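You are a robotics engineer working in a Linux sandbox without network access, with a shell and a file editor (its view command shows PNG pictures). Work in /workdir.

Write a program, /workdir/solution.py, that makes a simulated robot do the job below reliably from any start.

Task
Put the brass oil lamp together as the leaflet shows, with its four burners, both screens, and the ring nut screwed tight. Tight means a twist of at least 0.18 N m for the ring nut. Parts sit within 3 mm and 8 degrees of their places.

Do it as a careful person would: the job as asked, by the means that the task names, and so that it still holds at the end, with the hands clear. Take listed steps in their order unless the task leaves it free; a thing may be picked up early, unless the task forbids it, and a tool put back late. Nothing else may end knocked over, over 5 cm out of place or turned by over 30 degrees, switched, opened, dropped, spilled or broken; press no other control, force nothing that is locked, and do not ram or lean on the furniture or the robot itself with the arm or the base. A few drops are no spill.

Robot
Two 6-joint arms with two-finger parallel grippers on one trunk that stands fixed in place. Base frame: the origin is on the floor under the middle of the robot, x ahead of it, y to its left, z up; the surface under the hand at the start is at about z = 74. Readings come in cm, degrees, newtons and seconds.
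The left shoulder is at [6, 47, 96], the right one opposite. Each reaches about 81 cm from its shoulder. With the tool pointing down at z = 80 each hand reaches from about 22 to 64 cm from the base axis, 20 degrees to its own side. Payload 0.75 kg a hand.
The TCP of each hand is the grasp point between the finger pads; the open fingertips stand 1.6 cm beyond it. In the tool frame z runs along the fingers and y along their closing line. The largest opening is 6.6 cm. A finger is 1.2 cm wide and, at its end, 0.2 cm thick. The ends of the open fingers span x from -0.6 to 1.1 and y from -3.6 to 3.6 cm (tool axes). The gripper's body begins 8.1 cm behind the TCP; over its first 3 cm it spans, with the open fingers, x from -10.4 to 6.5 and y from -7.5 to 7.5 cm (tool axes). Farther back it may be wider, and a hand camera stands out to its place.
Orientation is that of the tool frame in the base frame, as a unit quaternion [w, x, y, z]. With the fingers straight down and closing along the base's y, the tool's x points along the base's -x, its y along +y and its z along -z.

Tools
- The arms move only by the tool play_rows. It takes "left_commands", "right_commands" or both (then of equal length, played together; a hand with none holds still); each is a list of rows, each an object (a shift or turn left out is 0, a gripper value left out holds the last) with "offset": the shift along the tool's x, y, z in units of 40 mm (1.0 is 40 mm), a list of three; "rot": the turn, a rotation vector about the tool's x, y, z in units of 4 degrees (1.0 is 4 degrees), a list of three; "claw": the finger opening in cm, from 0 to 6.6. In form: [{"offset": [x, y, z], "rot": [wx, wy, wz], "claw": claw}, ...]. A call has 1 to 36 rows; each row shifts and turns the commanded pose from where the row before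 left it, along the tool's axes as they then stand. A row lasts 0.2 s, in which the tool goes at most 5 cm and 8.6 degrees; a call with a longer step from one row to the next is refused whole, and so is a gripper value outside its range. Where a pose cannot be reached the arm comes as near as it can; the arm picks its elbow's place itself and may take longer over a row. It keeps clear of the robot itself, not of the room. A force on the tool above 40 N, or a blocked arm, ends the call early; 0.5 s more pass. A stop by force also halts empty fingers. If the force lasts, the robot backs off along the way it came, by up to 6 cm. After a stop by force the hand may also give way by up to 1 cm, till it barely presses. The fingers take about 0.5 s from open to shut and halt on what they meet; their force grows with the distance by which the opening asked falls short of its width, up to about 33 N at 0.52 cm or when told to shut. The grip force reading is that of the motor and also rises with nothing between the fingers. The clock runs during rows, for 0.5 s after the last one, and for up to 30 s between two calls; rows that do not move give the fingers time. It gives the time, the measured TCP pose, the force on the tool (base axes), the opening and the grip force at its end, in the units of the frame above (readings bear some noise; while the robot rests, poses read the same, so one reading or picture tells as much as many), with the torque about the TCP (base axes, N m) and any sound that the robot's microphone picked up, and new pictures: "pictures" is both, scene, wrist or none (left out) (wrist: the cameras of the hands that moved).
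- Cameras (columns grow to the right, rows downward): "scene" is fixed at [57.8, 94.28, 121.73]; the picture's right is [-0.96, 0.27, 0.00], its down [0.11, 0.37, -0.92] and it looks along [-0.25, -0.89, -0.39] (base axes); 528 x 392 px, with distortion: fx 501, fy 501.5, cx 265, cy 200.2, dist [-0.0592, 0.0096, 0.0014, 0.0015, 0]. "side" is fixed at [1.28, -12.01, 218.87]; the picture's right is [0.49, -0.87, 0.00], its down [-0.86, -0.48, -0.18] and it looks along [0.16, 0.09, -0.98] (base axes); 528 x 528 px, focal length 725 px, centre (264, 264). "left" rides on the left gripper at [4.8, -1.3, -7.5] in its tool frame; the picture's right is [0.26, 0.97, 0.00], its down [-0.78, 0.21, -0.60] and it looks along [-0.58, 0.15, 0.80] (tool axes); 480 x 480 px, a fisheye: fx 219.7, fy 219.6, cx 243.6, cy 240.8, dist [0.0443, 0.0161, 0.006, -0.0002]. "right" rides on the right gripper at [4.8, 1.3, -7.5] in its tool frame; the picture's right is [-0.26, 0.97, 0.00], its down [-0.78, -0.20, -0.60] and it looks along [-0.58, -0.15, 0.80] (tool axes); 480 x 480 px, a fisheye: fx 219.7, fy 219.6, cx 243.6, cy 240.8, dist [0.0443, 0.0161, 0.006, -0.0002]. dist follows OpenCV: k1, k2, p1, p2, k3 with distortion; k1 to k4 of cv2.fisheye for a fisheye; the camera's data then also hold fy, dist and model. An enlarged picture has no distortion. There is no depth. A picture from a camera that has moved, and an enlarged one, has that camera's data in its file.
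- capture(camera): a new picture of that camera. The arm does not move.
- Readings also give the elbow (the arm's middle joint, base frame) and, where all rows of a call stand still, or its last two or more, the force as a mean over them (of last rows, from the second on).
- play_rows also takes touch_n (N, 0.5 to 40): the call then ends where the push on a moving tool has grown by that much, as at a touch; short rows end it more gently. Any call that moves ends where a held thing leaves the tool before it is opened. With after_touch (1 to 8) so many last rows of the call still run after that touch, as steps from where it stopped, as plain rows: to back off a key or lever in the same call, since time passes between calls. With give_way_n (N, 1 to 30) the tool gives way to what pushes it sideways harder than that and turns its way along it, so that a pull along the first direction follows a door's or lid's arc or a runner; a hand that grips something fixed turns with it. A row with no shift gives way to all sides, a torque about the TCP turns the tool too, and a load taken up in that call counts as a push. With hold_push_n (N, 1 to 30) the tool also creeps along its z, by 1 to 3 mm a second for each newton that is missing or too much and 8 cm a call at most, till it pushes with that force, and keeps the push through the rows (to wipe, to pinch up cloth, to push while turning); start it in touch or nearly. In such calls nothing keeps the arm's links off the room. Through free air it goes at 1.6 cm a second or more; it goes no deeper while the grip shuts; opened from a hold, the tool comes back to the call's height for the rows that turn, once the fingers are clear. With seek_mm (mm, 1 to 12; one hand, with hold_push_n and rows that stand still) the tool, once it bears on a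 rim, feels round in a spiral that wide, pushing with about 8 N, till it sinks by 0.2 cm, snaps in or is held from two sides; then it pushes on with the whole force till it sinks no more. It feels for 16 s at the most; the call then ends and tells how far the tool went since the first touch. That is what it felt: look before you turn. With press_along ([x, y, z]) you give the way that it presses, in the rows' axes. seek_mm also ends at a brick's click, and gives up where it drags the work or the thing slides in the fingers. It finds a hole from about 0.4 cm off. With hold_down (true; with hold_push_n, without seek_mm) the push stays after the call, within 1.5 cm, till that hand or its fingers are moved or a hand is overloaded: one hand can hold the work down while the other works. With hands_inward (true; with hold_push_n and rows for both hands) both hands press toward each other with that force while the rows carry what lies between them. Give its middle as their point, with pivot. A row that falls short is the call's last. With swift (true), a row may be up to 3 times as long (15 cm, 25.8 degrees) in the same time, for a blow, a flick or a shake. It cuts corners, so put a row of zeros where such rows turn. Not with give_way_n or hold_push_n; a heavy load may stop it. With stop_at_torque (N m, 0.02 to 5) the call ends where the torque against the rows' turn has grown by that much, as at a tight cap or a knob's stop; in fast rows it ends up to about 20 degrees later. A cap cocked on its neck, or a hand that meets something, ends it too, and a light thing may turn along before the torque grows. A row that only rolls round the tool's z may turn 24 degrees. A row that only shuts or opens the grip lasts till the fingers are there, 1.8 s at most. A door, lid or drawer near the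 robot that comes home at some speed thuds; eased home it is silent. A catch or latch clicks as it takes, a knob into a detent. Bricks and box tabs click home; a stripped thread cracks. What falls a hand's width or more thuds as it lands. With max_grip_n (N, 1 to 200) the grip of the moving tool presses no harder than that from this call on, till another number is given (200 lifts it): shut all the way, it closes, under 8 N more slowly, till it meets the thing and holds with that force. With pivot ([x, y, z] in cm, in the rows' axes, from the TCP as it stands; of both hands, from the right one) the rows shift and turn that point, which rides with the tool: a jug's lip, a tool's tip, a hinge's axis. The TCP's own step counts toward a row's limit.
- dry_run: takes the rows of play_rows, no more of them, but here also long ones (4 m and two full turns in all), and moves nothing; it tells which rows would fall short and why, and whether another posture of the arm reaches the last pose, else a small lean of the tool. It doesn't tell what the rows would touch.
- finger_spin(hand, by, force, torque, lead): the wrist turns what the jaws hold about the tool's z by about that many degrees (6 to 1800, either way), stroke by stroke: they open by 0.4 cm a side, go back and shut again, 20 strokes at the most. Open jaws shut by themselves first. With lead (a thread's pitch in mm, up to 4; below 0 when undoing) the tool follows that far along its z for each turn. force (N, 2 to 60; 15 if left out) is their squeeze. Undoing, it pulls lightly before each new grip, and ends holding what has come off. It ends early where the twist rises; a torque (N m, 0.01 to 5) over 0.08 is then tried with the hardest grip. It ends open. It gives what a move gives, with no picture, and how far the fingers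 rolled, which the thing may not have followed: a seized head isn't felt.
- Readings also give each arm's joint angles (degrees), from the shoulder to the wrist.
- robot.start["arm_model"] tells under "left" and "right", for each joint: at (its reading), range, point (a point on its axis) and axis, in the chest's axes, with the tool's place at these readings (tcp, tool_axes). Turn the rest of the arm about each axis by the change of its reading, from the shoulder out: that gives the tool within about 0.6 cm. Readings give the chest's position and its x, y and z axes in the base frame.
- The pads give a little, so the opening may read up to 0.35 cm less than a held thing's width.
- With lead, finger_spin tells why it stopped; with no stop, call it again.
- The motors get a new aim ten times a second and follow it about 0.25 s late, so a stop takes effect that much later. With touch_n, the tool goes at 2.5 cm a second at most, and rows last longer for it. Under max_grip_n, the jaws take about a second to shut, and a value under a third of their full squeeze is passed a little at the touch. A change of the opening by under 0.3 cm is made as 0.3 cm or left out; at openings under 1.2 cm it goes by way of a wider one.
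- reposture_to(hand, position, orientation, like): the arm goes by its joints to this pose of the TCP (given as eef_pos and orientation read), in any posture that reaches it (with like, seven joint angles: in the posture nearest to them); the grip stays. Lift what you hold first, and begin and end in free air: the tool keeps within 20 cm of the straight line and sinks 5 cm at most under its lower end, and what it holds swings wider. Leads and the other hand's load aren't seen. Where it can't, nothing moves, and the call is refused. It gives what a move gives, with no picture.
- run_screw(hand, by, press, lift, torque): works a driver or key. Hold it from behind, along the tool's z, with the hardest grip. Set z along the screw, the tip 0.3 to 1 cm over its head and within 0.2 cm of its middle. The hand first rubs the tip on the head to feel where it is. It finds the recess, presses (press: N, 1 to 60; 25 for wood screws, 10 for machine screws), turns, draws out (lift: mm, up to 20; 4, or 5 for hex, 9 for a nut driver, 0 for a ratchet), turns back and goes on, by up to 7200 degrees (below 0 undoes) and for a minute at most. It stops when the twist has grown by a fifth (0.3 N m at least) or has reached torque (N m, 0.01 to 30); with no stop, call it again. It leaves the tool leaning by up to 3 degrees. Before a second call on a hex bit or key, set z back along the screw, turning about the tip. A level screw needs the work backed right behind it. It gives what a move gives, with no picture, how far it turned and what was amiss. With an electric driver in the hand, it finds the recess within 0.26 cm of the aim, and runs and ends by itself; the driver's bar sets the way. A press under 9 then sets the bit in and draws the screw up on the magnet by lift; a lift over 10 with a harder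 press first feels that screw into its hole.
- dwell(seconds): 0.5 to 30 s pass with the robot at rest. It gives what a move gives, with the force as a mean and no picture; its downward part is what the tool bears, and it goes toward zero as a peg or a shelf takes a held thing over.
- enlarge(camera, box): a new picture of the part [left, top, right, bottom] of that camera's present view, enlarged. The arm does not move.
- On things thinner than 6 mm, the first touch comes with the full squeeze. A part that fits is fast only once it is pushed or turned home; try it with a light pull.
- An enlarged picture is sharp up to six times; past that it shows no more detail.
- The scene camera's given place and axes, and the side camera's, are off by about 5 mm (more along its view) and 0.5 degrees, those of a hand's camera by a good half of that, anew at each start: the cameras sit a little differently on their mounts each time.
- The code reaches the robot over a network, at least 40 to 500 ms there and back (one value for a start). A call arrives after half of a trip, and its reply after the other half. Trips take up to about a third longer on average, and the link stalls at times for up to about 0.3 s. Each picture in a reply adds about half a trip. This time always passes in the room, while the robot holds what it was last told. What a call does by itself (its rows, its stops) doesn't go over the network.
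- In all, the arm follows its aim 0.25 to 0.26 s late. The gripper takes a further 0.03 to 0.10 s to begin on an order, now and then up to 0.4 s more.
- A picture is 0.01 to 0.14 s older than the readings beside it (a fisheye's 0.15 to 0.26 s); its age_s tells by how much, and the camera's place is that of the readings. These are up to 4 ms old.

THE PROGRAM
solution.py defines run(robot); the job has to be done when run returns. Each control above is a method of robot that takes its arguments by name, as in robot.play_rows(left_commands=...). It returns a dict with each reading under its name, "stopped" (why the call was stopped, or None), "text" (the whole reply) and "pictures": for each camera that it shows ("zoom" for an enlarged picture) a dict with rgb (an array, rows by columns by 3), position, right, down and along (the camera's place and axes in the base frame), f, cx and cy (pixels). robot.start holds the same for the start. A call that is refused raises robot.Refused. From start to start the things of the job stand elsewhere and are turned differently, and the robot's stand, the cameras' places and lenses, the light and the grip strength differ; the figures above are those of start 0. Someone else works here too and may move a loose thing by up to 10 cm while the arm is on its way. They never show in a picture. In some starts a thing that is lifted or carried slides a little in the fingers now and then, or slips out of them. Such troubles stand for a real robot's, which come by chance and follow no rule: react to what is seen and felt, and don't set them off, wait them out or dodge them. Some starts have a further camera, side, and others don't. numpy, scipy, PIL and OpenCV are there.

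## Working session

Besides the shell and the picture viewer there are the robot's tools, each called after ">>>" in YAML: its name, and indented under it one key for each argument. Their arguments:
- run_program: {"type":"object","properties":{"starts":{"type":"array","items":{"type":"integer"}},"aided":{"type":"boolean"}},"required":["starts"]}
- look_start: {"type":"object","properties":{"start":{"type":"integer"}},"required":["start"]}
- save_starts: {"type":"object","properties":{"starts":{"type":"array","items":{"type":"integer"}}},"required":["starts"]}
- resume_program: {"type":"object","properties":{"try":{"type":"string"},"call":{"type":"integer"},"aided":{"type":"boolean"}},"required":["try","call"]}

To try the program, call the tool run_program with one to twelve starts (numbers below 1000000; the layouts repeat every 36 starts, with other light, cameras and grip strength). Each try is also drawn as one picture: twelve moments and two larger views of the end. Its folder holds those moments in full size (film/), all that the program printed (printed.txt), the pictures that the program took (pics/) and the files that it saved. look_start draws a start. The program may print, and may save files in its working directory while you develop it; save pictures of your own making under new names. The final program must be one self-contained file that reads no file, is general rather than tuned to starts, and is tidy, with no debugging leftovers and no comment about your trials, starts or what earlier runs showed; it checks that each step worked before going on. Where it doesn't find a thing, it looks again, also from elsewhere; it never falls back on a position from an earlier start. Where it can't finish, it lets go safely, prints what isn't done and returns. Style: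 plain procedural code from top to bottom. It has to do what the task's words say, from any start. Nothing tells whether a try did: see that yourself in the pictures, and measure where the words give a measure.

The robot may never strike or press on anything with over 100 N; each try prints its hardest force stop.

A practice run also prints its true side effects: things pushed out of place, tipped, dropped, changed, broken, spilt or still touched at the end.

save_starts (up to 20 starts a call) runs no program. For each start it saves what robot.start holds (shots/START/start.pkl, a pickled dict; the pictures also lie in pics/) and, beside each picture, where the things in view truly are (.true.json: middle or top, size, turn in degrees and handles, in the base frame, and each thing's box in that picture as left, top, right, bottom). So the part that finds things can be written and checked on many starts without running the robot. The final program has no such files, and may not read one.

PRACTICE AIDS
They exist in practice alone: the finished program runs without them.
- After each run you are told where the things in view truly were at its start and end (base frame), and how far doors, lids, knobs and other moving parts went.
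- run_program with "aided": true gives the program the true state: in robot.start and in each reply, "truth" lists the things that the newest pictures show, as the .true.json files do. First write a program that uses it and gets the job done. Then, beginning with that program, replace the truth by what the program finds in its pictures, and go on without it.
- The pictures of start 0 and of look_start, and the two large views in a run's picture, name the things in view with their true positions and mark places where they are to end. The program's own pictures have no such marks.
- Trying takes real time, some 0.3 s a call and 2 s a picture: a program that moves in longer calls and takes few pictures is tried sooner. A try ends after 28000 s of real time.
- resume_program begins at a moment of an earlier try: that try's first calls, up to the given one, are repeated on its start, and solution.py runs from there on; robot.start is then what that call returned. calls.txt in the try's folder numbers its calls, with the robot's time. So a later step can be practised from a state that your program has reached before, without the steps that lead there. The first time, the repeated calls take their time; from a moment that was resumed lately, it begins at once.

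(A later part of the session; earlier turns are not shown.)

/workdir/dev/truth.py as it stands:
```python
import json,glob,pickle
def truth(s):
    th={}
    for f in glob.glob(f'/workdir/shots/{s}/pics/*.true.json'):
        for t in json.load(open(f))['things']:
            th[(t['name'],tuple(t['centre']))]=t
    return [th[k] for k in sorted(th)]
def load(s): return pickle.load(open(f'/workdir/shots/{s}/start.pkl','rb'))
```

```bash
cd /workdir; cat src/d_motion.py; cat src/e_survey.py
```

```text
# ---------------------------------------------------------------- room to move in

STAND_FRONT, STAND_TOP = 16.0, 84.0   # the slab that carries the arms


def joints_for(hand, tool):
    """The readings at which the tool truly has this pose, or None if the arm can't take it."""
    q = solve_joints(hand, tool @ inverse(NODES[hand]["pose"]))
    if q is None:
        return None
    q = q - ARMS[hand]["offsets"]
    return q if (q > LOWEST).all() and (q < HIGHEST).all() else None


def tool_at(hand, q):
    return forward(hand, q + ARMS[hand]["offsets"]) @ NODES[hand]["pose"]


def strain(q):
    """How near a posture is to the ends of the joints' ranges, and how far the wrist is twisted."""
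    margins = np.degrees(np.minimum(q - LOWEST, HIGHEST - q))
    return float((np.maximum(0, 1 - margins / (20, 8, 25, 70, 20, 25)) ** 2).sum() + 0.1 * (q[3] ** 2 + q[5] ** 2))


def hand_corners(width):
    return np.concatenate([s.reshape(-1, 3) for s in fingers(width, FINGER) + [block(*b) for b in HAND_BOXES]])


def arm_points(hand):
    arm = ARMS[hand]
    joints, _, tool = arm_frames(hand, arm["joints"] + arm["offsets"])
    bones = np.linspace(joints[2], joints[4], 10)
    around = np.concatenate([bones + 3.5 * sign * axis for axis in np.eye(3) for sign in (-1, 1)])
    body = mesh(*fingers(arm["width"], FINGER), *[block(*box) for box in HAND_BOXES])["cloud"]
    return np.r_[around, apply(tool, body), apply(tool, hand_corners(arm["width"]))]


def cloud_of(name, pose=None):
    return apply(pose_of(name) if pose is None else pose, SHAPES[kind(name)]["cloud"])


def obstacles(hand=None, without=()):
    """Points on all that stands on the table and, for a hand that is named, on the other arm."""
    clouds = [cloud_of(name)[::1 if SHAPES[kind(name)]["radius"] > 5 else 4] for name in things()
              if name not in without and (hand is None or NODES[name]["parent"] != hand)]
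    return np.concatenate(clouds + [arm_points(OTHER[hand]) if hand else np.zeros((0, 3))])


def box_distance(points, low, high):
    return np.linalg.norm(np.maximum(np.maximum(low - points, points - high), 0), axis=-1)


def hand_distance(tool, width, points):
    """The least distance from points to a hand."""
    local = apply(inverse(tool), points)
    local = local[(np.abs(local - (-2, 0, -11)) < (13, 12, 17)).all(1)]
    if not len(local):
        return 4.0
    local[:, 1] = np.abs(local[:, 1])
    sections = np.array(FINGER[:-1])
    x0, x1, y0, y1 = (np.interp(local[:, 2], sections[:, 4], sections[:, k]) for k in range(4))
    to_finger = box_distance(local, np.c_[x0, y0 + width / 2, 0 * x0 - 8.1], np.c_[x1, y1 + width / 2, 0 * x0 + 1.6])
    boxes = np.array(HAND_BOXES)[:, None]
    return float(min(4, to_finger.min(), box_distance(local, boxes[..., ::2], boxes[..., 1::2]).min()))


def clearance(hand, q, width, points, load=None):
    """The least distance of an arm, and of a load (shape, pose in the tool), from points, table and stand."""
    joints, _, tool = arm_frames(hand, q + ARMS[hand]["offsets"])
    corners = apply(tool, hand_corners(width))
    share = np.clip((points - joints[2]) @ (joints[4] - joints[2]) / FOREARM ** 2, 0, 1)[:, None]
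    gaps = [hand_distance(tool, width, points), corners[:, 2].min() - TABLE + 0.8,
            np.linalg.norm(points - joints[2] - share * (joints[4] - joints[2]), axis=1).min() - 4]
    if load is not None:
        vertices = load[0]["vertices"]
        gaps.append(box_distance(apply(inverse(tool @ load[1]), points), vertices.min(0), vertices.max(0)).min())
        corners = np.r_[corners, apply(tool @ load[1], vertices)]
        gaps.append(corners[:, 2].min() - TABLE + 0.8)
    return float(min(*gaps, np.maximum(corners[:, 0] - STAND_FRONT, corners[:, 2] - STAND_TOP).min() - 1))


def load_of(hand):
    name = held(hand)
    return None if name is None else (SHAPES[kind(name)], NODES[name]["pose"])


def lifted(hand, q, height):
    """The posture with the wrist higher, and drawn in toward the shoulder where it must be."""
    tool = raised(forward(hand, q), height)
    wrist = tool[:3, 3] - tool[:3, 2] * WRIST_TO_TCP - SHOULDER[hand]
    limit = max(56.0, length(wrist - (0, 0, height)))
    tool[:2, 3] -= unit(wrist[:2]) * max(0, length(wrist[:2]) - np.sqrt(max(limit ** 2 - wrist[2] ** 2, 1)))
    result = solve_joints(hand, tool)
    if result[4] < LOWEST[4] or np.abs(result - q)[3:].max() > 1.0:
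        result[3:] = q[3:]
    return np.clip(result, np.minimum(LOWEST, q), np.maximum(HIGHEST, q))


def route(hand, goal):
    """Postures that lead to the goal over all that is in the way, as low as will do."""
    start, width, load, points = ARMS[hand]["joints"], ARMS[hand]["width"], load_of(hand), obstacles(hand)
    ends = [min(2.5, clearance(hand, q, width, points, load)) for q in (start, goal)]
    best, best_gap = None, -np.inf
    for level in (0, 84, 88, 92, 97, 102, 107, 112, 118):
        up, down = ([lifted(hand, q, h) for h in np.linspace(0, max(0, level - forward(hand, q)[2, 3]), 6)]
                    for q in (start, goal))
        across = list(np.linspace(up[-1], down[-1], 3 + int(np.abs(up[-1] - down[-1]).max() / 0.06)))
        path = up + across[1:-1] + down[::-1]
        spots = np.array([forward(hand, q)[:3, 3] for q in path])
        gap = min(clearance(hand, q, width, points, load)
                  - min(2.5, *(0.8 * end - 0.1 + 0.2 * length(spot - at) for end, at in zip(ends, spots[[0, -1]])))
                  for q, spot in zip(path, spots))
        if gap > best_gap:
            best, best_gap = path, gap
        if gap >= 0:
            break
    if best_gap < -1.5:
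        raise Trouble("there is no free way for the %s arm" % hand)
    return best


# ---------------------------------------------------------------- moving

WEIGHTS = {"stem": 2.5, "dish": 4.0, "font": 5.0, "lid": 1.0, "bracket": 1.0, "spacer": 0.8, "nut": 0.7}   # newtons


def trail(hand, q, sense):
    """How far the soft joints trail their commands, by weight and by friction against the sense they last moved in."""
    points, axes, tool = arm_frames(hand, q)
    at_elbow, at_hand, at_tool = (np.cross(point - points, axes)[:, 2] / 30
                                  for point in (points[2], points[4] + 7 * tool[:3, 2], tool[:3, 3]))
    own = at_hand + at_elbow * (0, 0.75, 0, 0, 0, 0)
    load = at_tool * WEIGHTS.get(kind(held(hand) or "none"), 0)
    friction = np.abs(own) * (0, 0.37, 0, 0, 0, 0) + (0.1, 0.41, 0.38, 0.1, 0.2, 0.05)
    return np.radians(sense * friction - own * (0, 0.69, 0.4, 2, 0.8, 0) - load * (0, 0.13, 0.13, 0.6, 0.6, 0))


def send(robot, hand, aims, claw=None, **options):
    """Command a list of tool poses, one a row."""
    arm, rows, reply = ARMS[hand], [], None
    for aim in aims:
        start, way = arm["command"], difference(aim, arm["command"])
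        parts = int(max(length(way[:3]) / 4.8, np.degrees(length(way[3:])) / 8.2)) + 1
        for part in range(1, parts + 1):
            target = nudged(start, way * part / parts)
            change = difference(inverse(arm["command"]) @ target, np.eye(4))
            rows.append({"offset": (change[:3] / 4).tolist(), "rot": (np.degrees(change[3:]) / 4).tolist(),
                         **({} if claw is None else {"claw": float(claw)})})
            arm["command"] = target
    for first in range(0, len(rows), 36):
        reply = note(robot.play_rows(**{hand + "_commands": rows[first:first + 36]}, **options))
        if reply["stopped"]:
            arm.update(command=read_tool(reply, hand), sense=np.zeros(6))
            break
    return reply


def follow(robot, hand, path, speed, claw=None, free=True, **options):
    """Go through postures at a speed in cm a second, leading each joint. In free air, learn from what is missed."""
    arm = ARMS[hand]
    path = np.array([arm["joints"], *path])
    ways = np.array([difference(forward(hand, b), forward(hand, a)) for a, b in zip(path, path[1:])])
    turns = np.maximum(np.linalg.norm(ways[:, 3:], axis=1), np.abs(np.diff(path, axis=0)).max(1) * 0.7)
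    marks = np.r_[0, np.cumsum(np.maximum(np.linalg.norm(ways[:, :3], axis=1) * 5 / speed, turns / 0.11) + 1e-9)]
    count = int(marks[-1] + min(2, marks[-1]) + 1)
    pace = np.cumsum(np.minimum(3, np.minimum(np.arange(1, count + 1), np.arange(count, 0, -1))))
    arm["lag"] *= np.exp(-np.abs(path[-1] - path[0]).max())
    aims, before = [], path[0]
    for q in np.array([np.interp(pace / pace[-1] * marks[-1], marks, column) for column in path.T]).T:
        arm["sense"] = np.clip(arm["sense"] + (q - before) / 0.001, -1, 1)
        learned = arm["lag"].mean(0) + arm["sense"] * (arm["lag"][1] - arm["lag"][0]) / 2
        aims.append(forward(hand, q + trail(hand, q, arm["sense"]) + learned))
        before = q
    reply = send(robot, hand, aims + aims[-1:], claw, **options)
    if free and not reply["stopped"]:
        missed = 0.75 * np.clip(path[-1] - arm["joints"], -0.02, 0.02)
        arm["lag"] += missed * np.array([0.8 - 0.2 * arm["sense"], 0.8 + 0.2 * arm["sense"]])
    return reply


def must(reply):
    if reply["stopped"]:
        raise Trouble("the arm was stopped: %s" % reply["stopped"])
    return reply


def reach(hand, tool):
    q = joints_for(hand, tool)
    if q is None:
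        raise Trouble("a pose is beyond the %s arm" % hand)
    return q


def travel(robot, hand, q, claw=None):
    must(follow(robot, hand, route(hand, q), 11 if held(hand) else 16, claw))


def slide(robot, hand, tool, speed=5, claw=None, **options):
    """Move the tool along a straight line."""
    start = pose_of(hand)
    way = difference(tool, start)
    count = int(length(way[:3]) + length(way[3:]) * 10) + 1
    path = [joints_for(hand, nudged(start, way * k / count)) for k in range(1, count)]
    return follow(robot, hand, [q for q in path if q is not None] + [reach(hand, tool)], speed, claw, **options)


def jaws(robot, hand, width, **options):
    return send(robot, hand, [ARMS[hand]["command"]], width, **options)


def take_command(robot, hand):
    """Rows only ever say 'so much farther', so tell the arm once where it is to be."""
    arm = ARMS[hand]
    tool = forward(hand, arm["joints"])
    x, y, z, w = Rotation.from_matrix(tool[:3, :3]).as_quat()
    note(robot.reposture_to(hand=hand, position=tool[:3, 3].tolist(), orientation=[w, x, y, z], like=arm["angles"]))
    arm.update(command=tool, sense=np.zeros(6), lag=np.zeros((2, 6)))


def station(hand, x, y, z, azimuth, tilt):
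    """The posture for a pose given as for the left hand, mirrored for the right."""
    side = 1 if hand == "left" else -1
    return reach(hand, frame((x, side * y, z), pointing(side * azimuth, tilt)))


def park(robot, hand):
    home = station(hand, 30, 42, 106, 0, 10)
    if np.abs(home - ARMS[hand]["joints"]).max() > 0.1:
        travel(robot, hand, home, None if held(hand) else OPEN)


def make_way(robot, hand, q):
    """Park the other arm if it is near this one's way."""
    others = arm_points(OTHER[hand])
    if any(hand_distance(tool_at(hand, between), OPEN, others) < 4 for between in np.linspace(ARMS[hand]["joints"], q, 9)):
        park(robot, OTHER[hand])


# ---------------------------------------------------------------- finding the parts

COUNTS = {"foot": 1, "dish": 1, "font": 1, "bracket": 1, "stem": 1, "nut": 1, "spacer": 1, "lid": 1,
          "burner": 4, "screen": 2}
LEANS = {"stem": (0, 82), "spacer": (0, 90), "nut": (0, 101), "burner": (0, 90)}   # degrees, as a part can rest
SYMMETRY = {"font": 90, "bracket": 180, "nut": 180, "screen": 180}                 # all others are round
STATIONS = [(30, 42, 106, 0, 10), (36, 13, 106, -10, 15), (50, 33, 107, -105, 25), (44, 26, 108, 35, 10),
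            (31, 22, 105, -60, 0), (52, 45, 105, -40, 15)]
LOST = set()   # things that are not where they were last seen
VIEWS = []     # wide pictures, each with the readings it was taken at


def missing(kinds=COUNTS):
    return [k for k in kinds if sum(kind(name) == k and name not in LOST for name in things()) < COUNTS[k]]


def resting(part, lean, yaw, place):
    """The pose of a part that rests on the table, or a screen in its holder, with its bulk over a place."""
    axes = rot_z(np.radians(yaw)) @ rot_x(np.radians(lean))
    height = TABLE + 0.6 * (part == "screen" and lean == 0) - (SHAPES[part]["vertices"] @ axes[2]).min()
    return frame((*(place[:2] - (axes @ SHAPES[part]["cloud"].mean(0))[:2]), height), axes)


def on_table(name, pose, shift):
    """Believe a thing to rest at a pose, give or take a shift."""
    upright = pose[2, 2] > 0.9
    lean = 2 if kind(name) == "screen" else 0.1 if upright else 4
    spin = 0.1 if upright and kind(name) not in SYMMETRY else min(10, 15 * shift)
    put(name, None, pose, spread(shift, shift, 0.02 if upright else 0.08, lean, lean, spin))


def ground_point(picture, place, height):
    camera = pose_of("camera " + picture["hand"])
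    ray = camera[:3, :3] @ rays(picture, place)[0]
    return camera[:3, 3] + ray * (height - camera[2, 3]) / min(ray[2], -0.05)


def identify(picture, direction, colour, kinds):
    """Try the missing kinds of part on a patch of colour, and take the one that fits."""
    view, centre = inverse(pose_of("camera " + picture["hand"])), pixels(picture, direction)[0]
    depth = length(apply(view, ground_point(picture, centre, TABLE + 2)))
    signs, guesses = evidence(picture, colour, in_view(picture, LOST), depth - 10), []
    for part in kinds:
        shape = SHAPES[part]
        for lean in LEANS.get(part, (0,)):
            tried = []
            for yaw in range(0, 360 if lean else SYMMETRY.get(part, 1), 20 if lean else 10):
                height, place = apply(resting(part, lean, yaw, np.zeros(2)), shape["cloud"].mean(0))[2], centre
                for limit in (70, 20):
                    pose = resting(part, lean, yaw, ground_point(picture, place, height))
                    shift, score = best_shift(picture, signs, shape, view @ pose, limit)
                    place = place + shift
                    if score < 0.3:
                        break
                tried.append((score, part, resting(part, lean, yaw, ground_point(picture, place, height))))
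            guesses.append(max(tried, key=lambda guess: guess[0]))
    best = (0, None, None, None)
    for score, part, pose in sorted(guesses, key=lambda guess: -guess[0])[:3]:
        if score > 0.5 and all(length(pose_of(name)[:2, 3] - pose[:2, 3]) > 2.5
                               for name in things() if name not in LOST and kind(name) in COUNTS):
            on_table(part + " guess", pose, 0.4)
            result = fit(picture, part + " guess") if showing(picture["hand"], part + " guess") > 0.7 else None
            del NODES[part + " guess"]
            if sound(result) and result["edges"] > 0.6 and result["edges"] + score > max(1.3, best[0]):
                best = (result["edges"] + score, part, pose, result)
    _, part, pose, result = best
    if part is None:
        return
    names = [part] if COUNTS[part] == 1 else ["%s %d" % (part, i + 1) for i in range(COUNTS[part])]
    name = min((n for n in names if n in LOST or n not in NODES),
               key=lambda n: length(pose_of(n)[:3, 3] - pose[:3, 3]) if n in NODES else 12)
    on_table(name, pose, 6)
    result["sensitivity"] = relation(name, picture["hand"])
    believe(result)
    LOST.discard(name)


def discover(robot, hand, wide):
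    """Take a closer look at each patch of a part's colour that no known thing explains."""
    for colour, mask in (("brass", "brass"), ("copper", "copper"), ("screen", "green")):
        kinds = [part for part in COUNTS if COLOURS.get(part, "brass") == colour]
        _, labels, stats, centres = cv2.connectedComponentsWithStats(
            cv2.morphologyEx((wide[mask] > 0.5).astype(np.uint8), cv2.MORPH_CLOSE, np.ones((3, 3), np.uint8)))
        for label in 1 + np.argsort(-stats[1:, 4]):
            patch = (labels == label).astype(np.uint8)
            ring = cv2.dilate(patch, np.ones((9, 9), np.uint8)) > patch
            for _ in range(3):
                free = patch.copy()
                if not missing(kinds) or free.sum() < 15 or (wide["table"] + wide["wood"])[ring].mean() < 0.3:
                    break
                for shape, pose, material in in_view(wide, LOST):
                    if material != "wood":
                        free[cv2.dilate(silhouette(wide, shape, pose), np.ones((5, 5), np.uint8)) > 0] = 0
                places = np.argwhere(free)[:, ::-1]
                if len(places) < max(15, patch.sum() / 20):
                    break
                centre, known = np.median(places, axis=0), len(things()) - len(LOST)
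                point = ground_point(wide, centre, TABLE + 1.5)
                if point[0] < STAND_FRONT or length(point - pose_of("camera " + hand)[:3, 3]) > 62:
                    break
                edge = [ground_point(wide, place, TABLE + 1.5) for place in places[::1 + len(places) // 60]]
                picture = close_picture(robot, hand, edge, 2.0)
                if picture is not None:
                    identify(picture, rays(wide, centre)[0], colour, missing(kinds))
                if len(things()) - len(LOST) == known:
                    break


def loose_things():
    return [name for name in things() if kind(name) in COUNTS and NODES[name]["parent"] is None]


def scan(robot, hand, limit=6):
    """From where the hand is, look at known things, which calibrates the arm, and then for missing ones."""
    wide, eye = wide_picture(robot, hand), pose_of("camera " + hand)[:3, 3]
    VIEWS.append((wide, ARMS[hand]["joints"]))
    near = [name for name in loose_things() if name not in LOST and length(pose_of(name)[:3, 3] - eye) < 58]
    near = [name for name in near if showing(hand, name) > 0.75]
    for name in sorted(near, key=lambda name: -SHAPES[kind(name)]["radius"])[:limit]:
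        if look(robot, hand, name) is False:
            on_table(name, pose_of(name), 1.5)
            if look(robot, hand, name) is False:
                LOST.add(name)
    discover(robot, hand, wide)


def seen_as(points, layer):
    """How much points in the room have a colour in each wide picture; NaN where it doesn't show them."""
    values = []
    for wide, joints in VIEWS:
        hand = wide["hand"]
        seen = apply(inverse(forward(hand, joints + ARMS[hand]["offsets"]) @ NODES["camera " + hand]["pose"]), points)
        u, v = np.clip(pixels(wide, seen), 0, np.array(wide["rgb"].shape[1::-1]) - 1).round().astype(int).T
        values.append(np.where((unit(seen)[:, 2] > 0.5) & (wide["dark"][v, u] < 0.5), wide[layer][v, u], np.nan))
    return np.array(values)


def best_pose(poses, within, around, layer):
    """Of some poses, the one at which points within a thing have its colour and points around it have not."""
    points = np.r_[within, around]
    signs = np.r_[np.ones(len(within)), -np.ones(len(around))]
    values = seen_as(np.concatenate([apply(pose, points) for pose in poses]), layer) - 0.35
    return poses[(np.nansum(values, 0).reshape(len(poses), -1) @ signs).argmax()]


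def find_furniture():
    """The table's near edge, the leaflet and the holder are only kept clear of; wide pictures place them well enough."""
    strips = [(x, seen_as(np.array([(x, y, TABLE) for y in range(-30, 31, 2)]), "table")) for x in range(16, 44)]
    edge = next((x for x, seen in strips if np.nansum(seen - 0.4) > 10), 40)
    put("table", None, frame((edge, 0, TABLE)), np.zeros(6))
    board = np.array([(0.68 * z, y, z) for z in (1, 3, 8, 16, 24) for y in np.linspace(-20, 20, 9)])
    beside = np.array([(x, y, 0) for x in (-1, -3) for y in np.linspace(-20, 20, 9)]
                      + [(0.68 * z, y, z) for z in (2, 6, 10, 14, 18) for y in (-23, 23)])
    pose = frame((62, 0, TABLE))
    for size in (3, 0.6):
        steps = np.arange(-6, 7) * size
        pose = best_pose([nudged(pose, spread(x, 2 * y, 0, 0, 0, 2.5 * a)) for x in steps for y in steps for a in steps],
                         board, beside, "paper")
    put("leaflet", None, pose, np.zeros(6))
    top = np.array([(x, y, 1.7) for x in np.linspace(-5, 5, 4) for y in np.linspace(-8.5, 8.5, 6)])
    beside = np.array([(x, y, 0) for x in (-7, 7) for y in np.linspace(-8, 8, 5)]
                      + [(x, y, 0) for x in np.linspace(-5, 5, 4) for y in (-10.5, 10.5)])
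    screens = [pose_of(name) for name in things() if kind(name) == "screen"]
    pose = frame((*np.mean(screens, 0)[:2, 3], TABLE))
    pose = best_pose([pose @ turned(a) @ frame((0, -5.7, 0)) for a in range(0, 360, 2)], top, beside, "wood")
    put("holder", None, pose, np.zeros(6))


def search(robot, kinds=COUNTS, least=0):
    """Look from one station after another till nothing of these kinds is missing."""
    for number, numbers in enumerate(STATIONS):
        for hand in HANDS:
            if number >= least and not missing(kinds):
                return
            if not held(hand):
                park(robot, OTHER[hand])
                travel(robot, hand, station(hand, *numbers), OPEN)
                scan(robot, hand)
    if missing(kinds):
        raise Trouble("not found: " + ", ".join(missing(kinds)))


def survey(robot):
    for hand in HANDS:
        tool = pose_of(hand)
        must(follow(robot, hand, [lifted(hand, ARMS[hand]["joints"], h) for h in
                                  np.linspace(0, max(0, 106 - tool[2, 3]), 6)], 16))
        park(robot, hand)
        take_command(robot, hand)
        for width in (2.0, OPEN):
            jaws(robot, hand, width)
            observe(close_picture(robot, hand, pose_of(hand)[:3, 3], 5), hand)
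    search(robot, least=3)
    find_furniture()
```

```bash
cd /workdir; cat src/f_plan.py; cat src/g_handle.py; cat src/z_debug.py src/x_t1.py
```

```text
# ---------------------------------------------------------------- choosing grips and places

PAD = np.array([0.39, 0, 1.1])   # the middle between the pads, in the tool frame
# For each part: the height on its axis at which it is gripped, its width there, and the tilt of the tool that suits it.
GRIPS = {"foot": (6.5, 0.78, 55), "stem": (1.9, 3.58, 55), "dish": (1.7, 2.8, 50), "font": (4.0, 4.4, 35),
         "lid": (0.95, 4.8, 30), "bracket": (1.0, 2.4, 30), "spacer": (1.45, 2.78, 35), "burner": (2.0, 1.6, 30),
         "screen": (4.6, 0.4, 20), "nut": (3.9, 4.23, 0)}
SEATS = {"stem": 2.4, "dish": 6.9, "font": 9.3, "lid": 13.5, "bracket": 15.3, "spacer": 16.8, "nut": 19.5}
SOCKET, SLOT = frame((SOCKET_RADIUS, 0, 2.0)), frame((SLOT_RADIUS, 0, 0.3))
YAWS = range(0, 360, 15)


def upright(name):
    return pose_of(name)[2, 2] > 0.9


def opening(name):
    return min(OPEN, GRIPS[kind(name)][1] + 2)


def grips(name):
    """Poses of the tool, its jaws level, that take a part, each with what speaks against it."""
    part, (height, _, best) = pose_of(name), GRIPS[kind(name)]
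    tilts, askew = range(-45, 70, 5), [0]
    if not upright(name):
        along, best = heading(part[:3, 2]), None
    elif kind(name) in ("screen", "nut"):
        along = heading(part[:3, 1])
    elif kind(name) == "bracket":
        along, askew = heading(part[:3, 0]), [-30, -15, 0, 15, 30]
    else:
        along, tilts = 0, range(0, 70, 5)
    for azimuth in (0, 180) if tilts[0] else YAWS:
        for turn in askew:
            for tilt in tilts:
                axes = pointing(along + azimuth + turn, tilt)
                cost = (turn / 30) ** 2 + (0 if best is None else ((tilt - best) / 30) ** 2)
                yield cost, frame(apply(part, (0, 0, height)) - axes @ PAD, axes)


def posture_cost(hand, tool, rise):
    """How strained the arm is at a pose and some way above it."""
    postures = [joints_for(hand, raised(tool, height)) for height in (0, rise)]
    if postures[0] is None or postures[1] is None or np.abs(postures[0] - postures[1]).max() > 1.2:
        return np.inf
    return 2 * sum(strain(q) for q in postures)


def crowding(hand, tool, width, points, least=0.6):
    gaps = np.array([hand_distance(tool, width, points), clearance(hand, joints_for(hand, tool), width, points)])
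    return np.inf if gaps.min() < least else float((np.maximum(0, 2.5 - gaps) ** 2).sum() / 2)


def around(name, part):
    """What a hand has to keep clear of when it holds a part at a pose: not what lies just under the part."""
    points, (height, width, _) = obstacles(without=[name]), GRIPS[kind(name)]
    offsets = points - apply(part, (0, 0, height))
    return points[(np.hypot(offsets[:, 0], offsets[:, 1]) > width / 2 + 2.5) | (offsets[:, 2] > -0.6)]


def goal_pose(goal):
    return pose_of(goal["parent"]) @ goal["pose"]


def best_goal(name, hand, grip, goals, memory):
    """The cost and the goal at which a part with this pose in the tool is put most easily."""
    ranked, best, ungrip = [], (np.inf, None), inverse(grip)
    for goal in goals:
        tool = goal_pose(goal) @ ungrip
        key = (hand, (np.round(tool * 50) + 0.0).tobytes())
        if key not in memory:
            memory[key] = [posture_cost(hand, tool, goal["rise"] + 3), None]
        ranked.append((goal["cost"] + memory[key][0], key, tool, goal))
    for cost, key, tool, goal in sorted(ranked, key=lambda entry: entry[0]):
        if cost >= best[0]:
            break
        if memory[key][1] is None:
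            place = goal_pose(goal)[:3, 3].round(1).tobytes()
            if place not in memory:
                memory[place] = around(name, goal_pose(goal))
            memory[key][1] = crowding(hand, tool, GRIPS[kind(name)][1] + 0.8, memory[place])
        best = min(best, (cost + memory[key][1], goal), key=lambda entry: entry[0])
    return best


def plan(name, goals):
    """The hand and the part's pose in its tool with which the part gets to one of the goals most easily."""
    points, part, memory, best = around(name, pose_of(name)), pose_of(name), {}, (np.inf, None, None)
    ranked = [(cost + posture_cost(hand, tool, 7), hand, tool) for cost, tool in grips(name) for hand in HANDS]
    for cost, hand, tool in sorted(ranked, key=lambda entry: entry[0]):
        if cost + min(goal["cost"] for goal in goals) >= best[0]:
            break
        cost += crowding(hand, tool, opening(name), points)
        if cost < best[0]:
            grip = inverse(tool) @ part
            best = min(best, (cost + best_goal(name, hand, grip, goals, memory)[0], hand, grip), key=lambda e: e[0])
    return best


def goal(parent, pose, rise, cost=0.0):
    """A pose in the parent's frame that a part reaches by coming straight down from a rise above it."""
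    return {"parent": parent, "pose": pose, "rise": rise, "cost": cost}


def on_rod(part, yaw, cost=0.0):
    return goal("foot", raised(turned(yaw), SEATS[part]), ROD_TOP - SEATS[part], cost)


def bracket_cost(yaw):
    """How hard it is to set the bracket, and later both screens, with the bracket at a yaw."""
    ways = [on_rod("bracket", yaw + turn) for turn in (0, 180)]
    slots = [[goal("foot", way["pose"] @ SLOT @ turned(turn), 1.1) for turn in (0, 180)] for way in ways]
    return min(15, plan("bracket", ways)[0]) + sum(min(15, plan("screen 1", goals)[0]) for goals in slots)


def seats(name):
    """The goals that a part has on the lamp."""
    part = kind(name)
    if part in ("burner", "screen"):
        parent, count, place, yaws = ("font", 4, SOCKET, YAWS) if part == "burner" else ("bracket", 2, SLOT, (0, 180))
        taken = [NODES[other]["pose"][:3, 3] for other in things() if NODES[other]["parent"] == parent and other != name]
        holes = [turned(360 * k / count) @ place for k in range(count)]
        return [goal(parent, hole @ turned(yaw), 1.1) for hole in holes for yaw in yaws
                if all(length(hole[:3, 3] - other) > 2 for other in taken)]
    if part == "font":
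        costs = np.array([bracket_cost(yaw + 45) for yaw in range(0, 180, 15)]).reshape(2, 6).min(0)
        return [on_rod(part, yaw, costs[yaw % 90 // 15]) for yaw in YAWS]
    if part == "bracket":
        yaws = heading(NODES["font"]["pose"][:3, 0]) + np.array([45, 135])
        return [on_rod(part, yaw + turn, cost) for yaw, cost in zip(yaws, map(bracket_cost, yaws)) for turn in (0, 180)]
    return [on_rod(part, yaw) for yaw in YAWS]


def table_places(radius):
    """A grid of places on which a radius is well on the table, and their distances from the two shoulders."""
    places = np.array([(x, y, TABLE) for x in np.arange(pose_of("table")[0, 3] + radius + 2, 58, 1.5)
                       for y in np.arange(-60, 61, 1.5)])
    return places, np.array([np.hypot(*(places - SHOULDER[hand])[:, :2].T) for hand in HANDS])


def from_track(points, start, ends):
    """For each straight track from a start to one of the ends, how far points lie beside it or ahead of it."""
    offsets, ways = (points - start)[:, :2], (ends - start)[:, :2]
    shares = offsets @ ways.T / ((ways ** 2).sum(1) + 1e-9)
    distances = np.linalg.norm(offsets[:, None] - np.clip(shares, 0, 1)[..., None] * ways, axis=2)
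    return np.where(shares > 0, distances, 99)


def lamp_site():
    """Where to slide the foot so that both arms reach it, one from straight above, and the parts that are in the way."""
    foot = pose_of("foot")[:3, 3]
    places, reaches = table_places(6.2)
    places, reaches = np.r_[[foot], places], np.c_[[length((foot - SHOULDER[hand])[:2]) for hand in HANDS], reaches]
    for_screens = reaches[0 if pose_of("screen 1")[1, 3] > 0 else 1]
    costs = (np.maximum(0, [(reaches.min(0) - 50) / 1.2, (reaches.max(0) - 62) / 3, (for_screens - 55) / 3,
                            (31 - places[:, 0]) / 3]) ** 2).sum(0) + np.minimum(2, np.linalg.norm(places - foot, axis=1))
    blocking = {}
    for name in set(things()) - {"foot"}:
        points = cloud_of(name)[::4]
        room = np.linalg.norm(points[:, None, :2] - places[:, :2], axis=2).min(0)
        late = kind(name) not in ("stem", "dish", "holder")   # taken when the dish already hangs over the table
        blocking[name] = (room < (9.5 if late else 6.5)) | (from_track(points, foot, places).min(0) < 7.2)
        moving = {"holder": 999, "leaflet": 999, "screen": 999, "burner": 3, "nut": 3}.get(kind(name), 2)
        costs += np.where(blocking[name], moving, (np.maximum(0, (13 if late else 8) - room) / 2.5) ** 2)
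    best = costs.argmin()
    return places[best], [name for name in things() if name != "foot" and blocking[name][best]]


def stopovers(name, lean, site):
    """Goals on the table, clear of the lamp's way to its site, at which a part can be taken anew."""
    radius, foot = SHAPES[kind(name)]["radius"], pose_of("foot")[:3, 3]
    places, reaches = table_places(radius)
    points = obstacles(without=[name])
    room = np.array([np.hypot(*(points - place)[:, :2].T).min() for place in places]) - radius
    to_lamp = np.minimum(from_track(places, foot, np.array([site]))[:, 0], np.linalg.norm(places - site, axis=1)) - radius
    goals = []
    for near, far in (reaches, reaches[::-1]):
        costs = (np.maximum(0, [(6 - room) / 2, (near - 47) / 3, (36 - near) / 3, (far - 64) / 12, (14 - to_lamp) / 2,
                                (27 - places[:, 0]) / 3]) ** 2).sum(0) + 100 * (room < 1.2)
        for _ in range(2):
            i = costs.argmin()
            goals += [goal(None, resting(kind(name), lean, yaw, places[i]), 1, costs[i]) for yaw in YAWS]
            costs[np.linalg.norm(places - places[i], axis=1) < 5] = np.inf
    return goals


# ---------------------------------------------------------------- taking and putting

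SLIDE = spread(0.03, 0.005, 0.03, 0.1, 0.7, 0.1)   # how a part may shift between the pads from one look to the next


def find_again(robot, hand, name):
    """Look for a part that is not where it was: from here, and then from elsewhere."""
    LOST.add(name)
    scan(robot, hand)
    if name in LOST:
        search(robot, [kind(name)])


def still_there(robot, hand, name):
    """Look at a part on the table, and for it if it has been moved. True if it is about where it was."""
    expected = pose_of(name)
    on_table(name, expected, 0.7)
    if not look(robot, hand, name):
        find_again(robot, hand, name)
        return False
    return length(difference(pose_of(name), expected) * (1, 1, 1, 5, 5, 5)) < 1.5


def grasp(robot, name, goals):
    """Shut a hand on a part with a grip that suits one of the goals. Gives the hand."""
    def aim(distance):
        tool = pose_of(name) @ inverse(grip)
        return tool @ frame((0, 0, -distance)) if name == "foot" else raised(tool, distance)

    for _ in range(4):
        _, hand, grip = plan(name, goals)
        if hand is None:
            raise Trouble("no hand can take the " + name)
        make_way(robot, hand, reach(hand, aim(7)))
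        travel(robot, hand, reach(hand, aim(7)), opening(name))
        if still_there(robot, hand, name):
            break
    else:
        raise Trouble("the %s is never where it was seen" % name)
    for distance in (4.5, 2.5, 1.0):
        must(slide(robot, hand, aim(distance)))
        if distance < 4 and look(robot, hand, name) is False:
            raise Trouble("the %s is not between the fingers" % name)
    for _ in range(3):
        must(slide(robot, hand, aim(0.4)))
        must(slide(robot, hand, aim(0.05)))
        if length(apply(aim(0), PAD) - apply(pose_of(hand), PAD)) < 0.2:
            break
        must(slide(robot, hand, aim(1.0)))
    jaws(robot, hand, 0)
    if abs(ARMS[hand]["width"] + 0.1 - GRIPS[kind(name)][1]) > 0.4:
        raise Trouble("the grip on the %s is amiss" % name)
    centred = inverse(pose_of(hand)) @ pose_of(name)
    centred[1, 3] -= apply(centred, (0, 0, GRIPS[kind(name)][0]))[1]
    put(name, hand, pose_of(hand) @ centred, spread(0.15, 0.04, 0.15, 0.8, 3, 3 if kind(name) in SYMMETRY else 0.8))
    return hand


def pick(robot, name, goals):
    hand = grasp(robot, name, goals)
    must(slide(robot, hand, raised(pose_of(hand), 4), 4))
    check_grip(robot, hand, name)
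    return hand


def check_grip(robot, hand, name):
    """Measure how a part sits in the fingers."""
    for scale in (1, 6, 20):
        if ARMS[hand]["width"] < GRIPS[kind(name)][1] * 0.4:
            break
        loosen(name, scale * SLIDE)
        if look(robot, hand, name):
            return
    raise Trouble("the %s has slipped" % name)


def watch(robot, hand, point, sweep):
    """Bring the free hand's camera to see a point from the side, clear of the poses that the working hand will take."""
    worker, mount = OTHER[hand], NODES["camera " + hand]["pose"]
    sight = heading(point - pose_of("camera " + worker)[:3, 3])
    body = mesh(*fingers(ARMS[worker]["width"], FINGER), *[block(*box) for box in HAND_BOXES])
    points = np.concatenate([obstacles(hand)] + [apply(tool, body["cloud"]) for tool in sweep])
    hiding = [(SHAPES[kind(name)], pose_of(name)) for name in things()] + [(body, sweep[0])]
    marks = point + np.array([(0, 0, z) for z in (0.1, 0.5, 1.0)])
    ranked, best = [], (np.inf, None)
    for azimuth in YAWS:
        for dip in (10, 25, 40):
            for distance in (19, 24, 30):
                axes, ray = pointing(azimuth, 65 - dip), pointing(azimuth, 90 - dip)[:, 2]
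                q = joints_for(hand, frame(point - ray * distance - axes @ mount[:3, 3], axes))
                if q is not None:
                    ranked.append((2 * strain(q) + 5 * np.cos(np.radians(azimuth - sight)) ** 2 + distance / 10
                                   + ((dip - 22) / 30) ** 2 + 0.3 * np.abs(q - ARMS[hand]["joints"]).max(), q))
    for cost, q in sorted(ranked, key=lambda entry: entry[0]):
        if cost >= best[0]:
            break
        view = inverse(tool_at(hand, q) @ mount)
        hidden = np.any([covered(shape, view @ pose, apply(view, marks), 1.7) for shape, pose in hiding], 0).mean()
        cost += 6 * hidden + (4 - min(4, clearance(hand, q, OPEN, points))) ** 2
        best = min(best, (cost, q), key=lambda entry: entry[0])
    if best[1] is not None:
        travel(robot, hand, best[1], OPEN)


def compare(robot, hand, name, parent, point):
    """With both cameras, measure a held part and what it is to go onto, round a point."""
    loosen(name, SLIDE)
    seen = []
    for eye in (hand, OTHER[hand]):
        near = cloud_of(name)
        near = near[np.linalg.norm(near - apply(pose_of(name), (0, 0, 1)), axis=1) < 4]
        picture = close_picture(robot, eye, np.r_[near, [point, point - (0, 0, 2)]], 1.0)
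        seen.append([observe(picture, thing) for thing in (parent, name)])
    return seen


def place(robot, hand, name, goals):
    """Carry the held part to the easiest goal, line it up, lower it and let go."""
    target = best_goal(name, hand, NODES[name]["pose"], goals, {})[1]
    if target is None:
        raise Trouble("the %s can't be put down as it is held" % name)
    parent, rise = target["parent"], target["rise"]

    def aim(height):
        return raised(goal_pose(target), height) @ inverse(NODES[name]["pose"])

    above = reach(hand, aim(rise + 3))
    make_way(robot, hand, above)
    travel(robot, hand, above)
    check_grip(robot, hand, name)
    if parent is not None:
        mouth = raised(goal_pose(target), rise)[:3, 3]
        watch(robot, OTHER[hand], mouth, [aim(rise), aim(rise / 2), aim(0)])
        loosen("foot", spread(0.4, 0.4, 0, 0, 0, 2))
        look(robot, OTHER[hand], "foot")
        for number, height in enumerate((3, 1.5, 0.8, 0.35) + (1.3, 0.7, 0.35) * 4):
            if number:
                must(slide(robot, hand, aim(rise + height)))
            if height == 1.3:
                continue
            seen = compare(robot, hand, name, parent, raised(goal_pose(target), rise)[:3, 3])
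            off = difference(pose_of(name), raised(goal_pose(target), rise + height))
            log("off", height, off[:3], np.degrees(off[3:]), seen)
            if height < 0.5 and length(off[:2]) < 0.1:
                break
        heights = [rise - 0.7] + list(np.linspace(rise - 0.7, 0.1, int(rise / 5) + 2)[1:])
    else:
        heights = [1, 0.1]
    for height in heights:
        r = slide(robot, hand, aim(height), 3, free=False)
        log("down", height, difference(pose_of(hand), aim(height))[:3], r[hand + "_wrist_force"])
        must(r)
        if parent is not None:
            compare(robot, hand, name, parent, pose_of(name)[:3, 3])
            off = difference(pose_of(name), raised(goal_pose(target), height))
            log("off", off[:3], np.degrees(off[3:]))
    let_go(robot, hand, name, target)


def let_go(robot, hand, name, target):
    jaws(robot, hand, min(OPEN, GRIPS[kind(name)][1] + 1))
    pose = goal_pose(target)
    pose = pose @ turned(heading((inverse(pose) @ pose_of(name))[:3, 0]))
    if target["parent"] is None:
        on_table(name, pose, 0.4)
    else:
        put(name, target["parent"], pose, spread(0.05, 0.05, 0.15, 1, 1, 3 if kind(name) in SYMMETRY else 0.1))
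    must(slide(robot, hand, pose_of(hand) @ frame((0, 0, -4))))
    for eye in HANDS if target["parent"] else [hand]:
        look(robot, eye, name)


def check_foot(robot):
    """Look at the foot from just above its rod."""
    for _ in range(3):
        above = pose_of("foot")[:3, 3] + (0, 0, ROD_TOP + 6)
        tools = [(hand, frame(above, pointing(heading(above - SHOULDER[hand]), tilt))) for hand in HANDS for tilt in (25, 45)]
        hand, tool = min(tools, key=lambda entry: posture_cost(*entry, 1))
        make_way(robot, hand, reach(hand, tool))
        travel(robot, hand, reach(hand, tool), OPEN)
        if still_there(robot, hand, "foot"):
            return
    raise Trouble("the foot is never where it was seen")


def slide_foot(robot, site):
    """The foot is more than a hand may lift, so it is drawn over the table by its rod."""
    target = goal(None, frame(site, pose_of("foot")[:3, :3]), 0)
    hand = grasp(robot, "foot", [target])
    tool = frame(pose_of(hand)[:3, 3] + (site - pose_of("foot")[:3, 3]) * (1, 1, 0), pose_of(hand)[:3, :3])
    make_way(robot, hand, reach(hand, tool))
    must(slide(robot, hand, tool, 3, free=False))
    target["pose"] = frame((*pose_of("foot")[:2, 3], TABLE))
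    let_go(robot, hand, "foot", target)


# ======================================================== development aids (not part of the final program)
import time as _time, pickle as _pickle, traceback as _tb
np.set_printoptions(precision=2, suppress=True, linewidth=200)
_D = {"n": 0, "log": open("log.txt", "w", buffering=1), "t": 0.0, "truth": {}, "pics": 0, "cpu": _time.process_time(), "fits": []}
def log(*a):
    print("%6.1f" % _D["t"], *a, file=_D["log"])
_note = note
def note(reply):
    _D["t"] = reply["t"]; _D["reply"] = reply
    if reply.get("stopped"): log("STOPPED", reply["stopped"], "|", reply["text"][:600])
    for w in ("thud", "click", "crack", "sound", "heard"):
        for l in reply["text"].split("\n"):
            if w in l.lower(): log("SOUND", l[:200])
    return _note(reply)
_KEY = {"lamp foot": "foot", "baluster stem": "stem", "drip dish": "dish", "oil font": "font", "copper lid": "lid", "screen bracket": "bracket",
        "ball spacer": "spacer", "ring nut": "nut", "wick burner": "burner", "green screen": "screen", "burner holder": "holder", "leaflet": "leaflet"}
def _truth(name, truth):
    c = apply(pose_of(name), SHAPES[kind(name)]["middle"])
    ts = [t for t in truth or [] if _KEY.get(t["name"]) == kind(name)]
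    if not ts: return ""
    t = min(ts, key=lambda t: length(np.array(t["centre"]) - c))
    return "true %s yaw %s tilt %s err %s" % (t["centre"], t["yaw"], t["tilt"], c - t["centre"])
class _Spy:
    def __init__(self, robot): self.r = robot; self.start = robot.start; self.Refused = robot.Refused
    def __getattr__(self, k):
        def call(**kw):
            r = getattr(self.r, k)(**kw); _D["calls"] = _D.get("calls", 0) + 1
            if k in ("capture", "enlarge"):
                _D["pics"] += 1; _D["truth"] = r.get("truth")
                for p in r["pictures"].values(): p["id"] = _D["pics"]; p["truth"] = r.get("truth")
            return r
        return call
_fit = fit
def fit(picture, name):
    r = _fit(picture, name); _D["n"] += 1
    im = picture["rgb"][..., ::-1].copy()
    if r is not None:
        for u in r["places"]: cv2.circle(im, tuple(np.round(u * 16).astype(int).tolist()), 12, (255, 0, 255) if sound(r) else (255, 255, 0), -1, cv2.LINE_AA, 4)
        r["name"] = name; r["truth"] = picture.get("truth")
    txt = "none" if r is None else "e%.2f f%.2f s%.1f n%d%s" % (r["edges"], r["filled"], r["surprise"], len(r["places"]), "" if sound(r) else " BAD")
    cv2.putText(im, txt, (4, 470), 0, .55, (0, 255, 255), 1)
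    cv2.imwrite("f%03d_%s.jpg" % (_D["n"], name.replace(" ", "")), im, [1, 88])
    log("  fit f%03d pic %d %s %s: %s" % (_D["n"], picture.get("id", 0), picture["hand"], name, txt))
    if _D.get("keep") and r is not None and sound(r) and name not in HANDS:
        _D["fits"].append((name, {k: picture[k] for k in ("id", "f", "cx", "cy", "hand")}, inverse(pose_of("camera " + picture["hand"])) @ pose_of(name), r["information"], r["pull"], ARMS[picture["hand"]]["joints"].copy()))
    return r
_believe = believe
def believe(r):
    n = r.get("name", ""); n = n if n in NODES and kind(n) in SHAPES else None
    a = pose_of(n) if n else None
    _believe(r)
    if n: d = difference(pose_of(n), a); log("     -> %s at %s moved %s %s" % (n, pose_of(n)[:3, 3], d[:3], np.degrees(d[3:])), _truth(n, r["truth"]))
def report(truth=None):
    for h in HANDS:
        sd = np.sqrt(np.diag(COVARIANCE))
        log(h, "offsets", np.degrees(ARMS[h]["offsets"]), "sd", np.degrees(sd[NODES["joints " + h]["index"]]), "mount", NODES["camera " + h]["pose"][:3, 3], sd[NODES["camera " + h]["index"]][:3], "lag", np.degrees(ARMS[h]["lag"]).round(2).tolist())
    for n in things():
        M = pose_of(n); log(n, M[:3, 3], "yaw %.1f tilt %.1f" % (np.degrees(np.arctan2(M[1, 0], M[0, 0])), np.degrees(np.arccos(min(1, M[2, 2])))), "LOST" * (n in LOST), _truth(n, truth))
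def all_truth(robot):
    return [t for c in ("side", "scene") if c in robot.start["pictures"] for t in robot.capture(camera=c).get("truth") or []]
def save_state(tag):
    _pickle.dump((NODES, {h: {k: v for k, v in a.items()} for h, a in ARMS.items()}, COVARIANCE, LOST, _D.get("calls", 0)), open("state_%s.pkl" % tag, "wb"))
    log("STATE", tag, "call", _D.get("calls", 0))
def load_state(path):
    n, a, c, l, calls = _pickle.load(open(path, "rb"))[:5]
    NODES.update(n); ARMS.update(a); COVARIANCE[:] = c; LOST.update(l); _D["calls"] = calls
_jaws = jaws
def jaws(robot, hand, width, **k):
    r = _jaws(robot, hand, width, **k); log("  jaws", hand, width, "->", r[hand + "_gripper_width"], r[hand + "_gripper_force"], r[hand + "_wrist_force"]); return r
_follow = follow
def follow(robot, hand, path, speed, claw=None, free=True, **k):
    r = _follow(robot, hand, path, speed, claw, free, **k); T = pose_of(hand); d = difference(T, tool_at(hand, path[-1]))
    log("  move", hand, "call", _D.get("calls", 0), T[:3, 3], "az %.0f tilt %.0f" % (heading(T[:3, 2]), angle_between(T[:3, 2], np.array([0, 0, -1.0]))), "miss", d[:3], "%.1f" % np.degrees(length(d[3:])), "F", r[hand + "_wrist_force"], "w", r[hand + "_gripper_width"], "lag", np.degrees(ARMS[hand]["lag"][:, 1:5].T.ravel())); return r
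def _traced(fn):
    def wrapped(*a, **k):
        log(">", fn.__name__, *[x for x in a if isinstance(x, (str, int, float))])
        try: return fn(*a, **k)
        except Trouble as e: log("<", fn.__name__, "TROUBLE", e); raise
    return wrapped
for _n in ("scan", "pick", "place", "fetch", "screw", "relocate", "watch", "insert", "let_go", "search", "refind", "stand_up", "grasp", "check_foot", "slide_foot", "find_again"):
    if _n in globals(): globals()[_n] = _traced(globals()[_n])
ORDER = ["stem", "dish", "font", "burner 1", "burner 2", "burner 3", "burner 4", "lid", "bracket", "spacer"]
def run(robot):
    robot = _Spy(robot)
    try:
        begin(robot); survey(robot); save_state("survey"); log("table", pose_of("table")[:3, 3])
        check_foot(robot)
        site, blockers = lamp_site(); log("site", site, blockers)
        for name in blockers:
            goals = stopovers(name, 0, site); place(robot, pick(robot, name, goals), name, goals)
        if length(site - pose_of("foot")[:3, 3]) > 1: slide_foot(robot, site)
        save_state("foot")
        for name in ORDER[:4]:
            goals = seats(name)
            place(robot, pick(robot, name, goals), name, goals); save_state(name.replace(" ", ""))
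    except Exception: print(_tb.format_exc()[-600:])
    report(all_truth(robot))
    print("t", _D["t"], "pics", _D["pics"], "cpu", _time.process_time() - _D["cpu"])
```

View /workdir/start0/pics/000_scene.png

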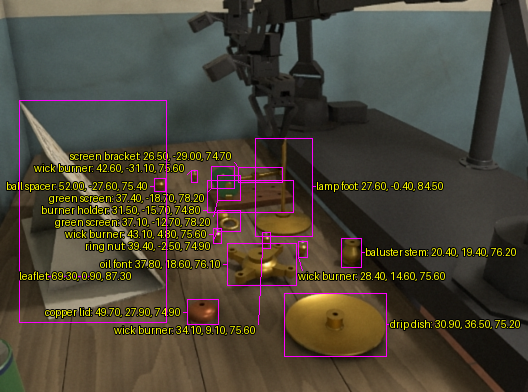

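```bash
cd /workdir; ls dev shots | head -120 | tr '\n' ' '; ls runs | tail -5; cat dev/lib.py | head -60; cat dev/p1.py; ls runs/014_start0 | head -20; head -c 1500 runs/014_start0/calls.txt
```

```text
dev: P1.pkl camerr.pkl e1.py e2.py e3.py f1.py f2.py f3.py f4.py f5.py f6.py f7.py f8.py fit_bracket.png fit_burner.png fit_dish.png fit_font.png fit_foot.png fit_lid.png fit_nut.png fit_spacer.png fit_stem.png g.png g1.py g2.png grid.py h1.py j1.py j2.py j3.py j4.py j5.py kin.py lay.png leaf.png lib.py m_scene.png m_side.png models0.py mont.py p1.py res1.pkl truth.py vis0.py  shots: 0 1 10 11 12 13 14 15 16 17 18 19 2 20 21 22 23 24 25 26 27 28 29 3 30 31 32 33 34 35 4 5 6 7 8 9 013_start0
013_start1
013_start2
014_start0
014_start1
import glob,sys,os
sys.path.insert(0,'/workdir/dev')
exec(''.join(open(f).read() for f in sorted(glob.glob('/workdir/src/[a-h]_*.py'))))
import pickle,json
from truth import truth,load
np.set_printoptions(precision=2,suppress=True,linewidth=200)
KEY={"lamp foot": "foot", "baluster stem": "stem", "drip dish": "dish", "oil font": "font", "copper lid": "lid", "screen bracket": "bracket",
        "ball spacer": "spacer", "ring nut": "nut", "wick burner": "burner", "green screen": "screen", "burner holder": "holder", "leaflet": "leaflet"}
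def true_pose(t):
    k=KEY[t['name']]; R=rot_z(np.radians(t['yaw']+(45 if k=='font' else 90 if k=='leaflet' else 0)))@rot_x(np.radians(t['tilt']))
    M=frame(np.array(t['centre'])-R@SHAPES[k]['middle'],R)
    if t['tilt']==0 and abs(M[2,3]-74)<.15: M[2,3]=74
    return M
from lib import *
import time
class R: pass
def setup(s):
    r=R(); r.start=load(s); begin(r); n={}
    for t in truth(s):
        k=KEY[t['name']]; n[k]=n.get(k,0)+1
        M=true_pose(t)
        if k=='holder': M=M@turned(0)
        put(k+(' %d'%n[k] if k in('burner','screen') else ''),None,M,np.zeros(6))
    put('table',None,frame((pose_of('dish')[0,3]-13,0,TABLE)),np.zeros(6))
    for h in HANDS: ARMS[h]['joints']=station(h,30,42,106,0,10)
def desc(tool): return "az%4.0f t%3.0f%s"%(heading(tool[:3,2]),angle_between(tool[:3,2],np.array([0,0,-1.])),'F' if tool[2,0]>0.01 else ' ')
def do(name,goals):
    c,h,g=plan(name,goals)
    if h is None: return None
    c-=min(x['cost'] for x in goals); c2,t=best_goal(name,h,g,goals,{}); a=desc(pose_of(name)@inverse(g)); put(name,t['parent'],goal_pose(t),np.zeros(6))
    return "%-8s %s %4.1f(%4.1f) %s > %s"%(name,h[0],c,c2,a,desc(goal_pose(t)@inverse(g))),c
if __name__=="__main__":
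  for s in map(int,sys.argv[1:]):
    setup(s); t0=time.time(); f0=pose_of('foot')[:2,3]; out=[]
    if 'leaflet' not in NODES: put('leaflet',None,frame((70,0,TABLE)),np.zeros(6))
    g=lamp_sites()
    if g: out.append(do('foot',g) or ('foot FAIL',99))
    for name in ['stem','dish','font','burner 1','burner 2','burner 3','burner 4','lid','bracket','spacer','screen 1','screen 2']:
        r=do(name,seats(name))
        if r is None:
            r2=do(name,stopovers(name,0)); r=do(name,seats(name)); out.append(("VIA "+r2[0],99) if r2 else (name+" via FAIL",99))
        out.append(r or (name+' FAIL',99))
    print(s,'foot',f0,'>',pose_of('foot')[:2,3],'%.0fs'%(time.time()-t0))
    for o,c in out:
        if c>float(os.environ.get('C',0)): print('    ',o)
calls.txt
f001_left.jpg
f002_left.jpg
f003_right.jpg
f004_right.jpg
f005_dishguess.jpg
f006_fontguess.jpg
f007_burnerguess.jpg
f008_spacerguess.jpg
f009_spacerguess.jpg
f010_bracketguess.jpg
f011_burnerguess.jpg
f012_burnerguess.jpg
f013_screenguess.jpg
f014_font.jpg
f015_nutguess.jpg
f016_spacerguess.jpg
f017_spacerguess.jpg
f018_spacerguess.jpg
f019_spacerguess.jpg
1 1.9 s play_rows
2 5.3 s play_rows
3 6.2 s reposture_to
4 7.2 s play_rows
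5 7.2 s enlarge
6 8.6 s play_rows
7 8.7 s enlarge
8 10.1 s play_rows
9 13.4 s play_rows
10 14.2 s reposture_to
11 15.2 s play_rows
12 15.3 s enlarge
13 16.6 s play_rows
14 16.7 s enlarge
15 17.9 s play_rows
16 18.1 s capture
17 18.3 s enlarge
18 19.1 s enlarge
19 20.6 s enlarge
20 21.4 s enlarge
21 22.5 s enlarge
22 23.2 s enlarge
23 24.5 s play_rows
24 24.6 s capture
25 24.9 s enlarge
26 26.1 s enlarge
27 27.0 s enlarge
28 27.6 s enlarge
29 28.2 s enlarge
30 29.4 s enlarge
31 29.6 s enlarge
32 29.9 s enlarge
33 30.1 s enlarge
34 30.4 s enlarge
35 34.3 s play_rows
36 34.4 s capture
37 34.6 s enlarge
38 35.0 s enlarge
39 35.8 s enlarge
40 37.2 s enlarge
41 38.4 s enlarge
42 38.8 s enlarge
43 39.4 s enlarge
44 39.9 s enlarge
45 40.4 s enlarge
46 40.8 s enlarge
47 44.4 s play_rows
48 47.7 s play_rows
49 47.8 s capture
50 48.0 s enlarge
51 48.2 s enlarge
52 48.5 s enlarge
53 48.8 s enlarge
54 49.0 s enlarge
55 49.3 s enlarge
56 49.9 s enlarge
57 50.6 s enlarge
58 51.2 s enlarge
59 51.9 s enlarge
60 52.5 s enlarge
61 53.1 s enlarge
62 56.8 s play_rows
63 61.7 s play_rows
64 61.8 s capture
65 62.0 s enlarge
66 62.4 s enlarge
67 62.7 s enlarge
68 63.0 s enlarge
69 63.4 s enlarge
70 64.1 s enlarge
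71 65.0 s enlarge
72 70.5 s play_rows
73 75.2 s play_rows
74 75.2 s capture
75 75.5 s enlarge
76 75.8 s enlarge
77 76.1 s enlarge
78 76.4 s enlarge
79 76.7 s enlarge
80 77.0 s enlarge
81 82.8 s play_rows
82 82.8 s en
```

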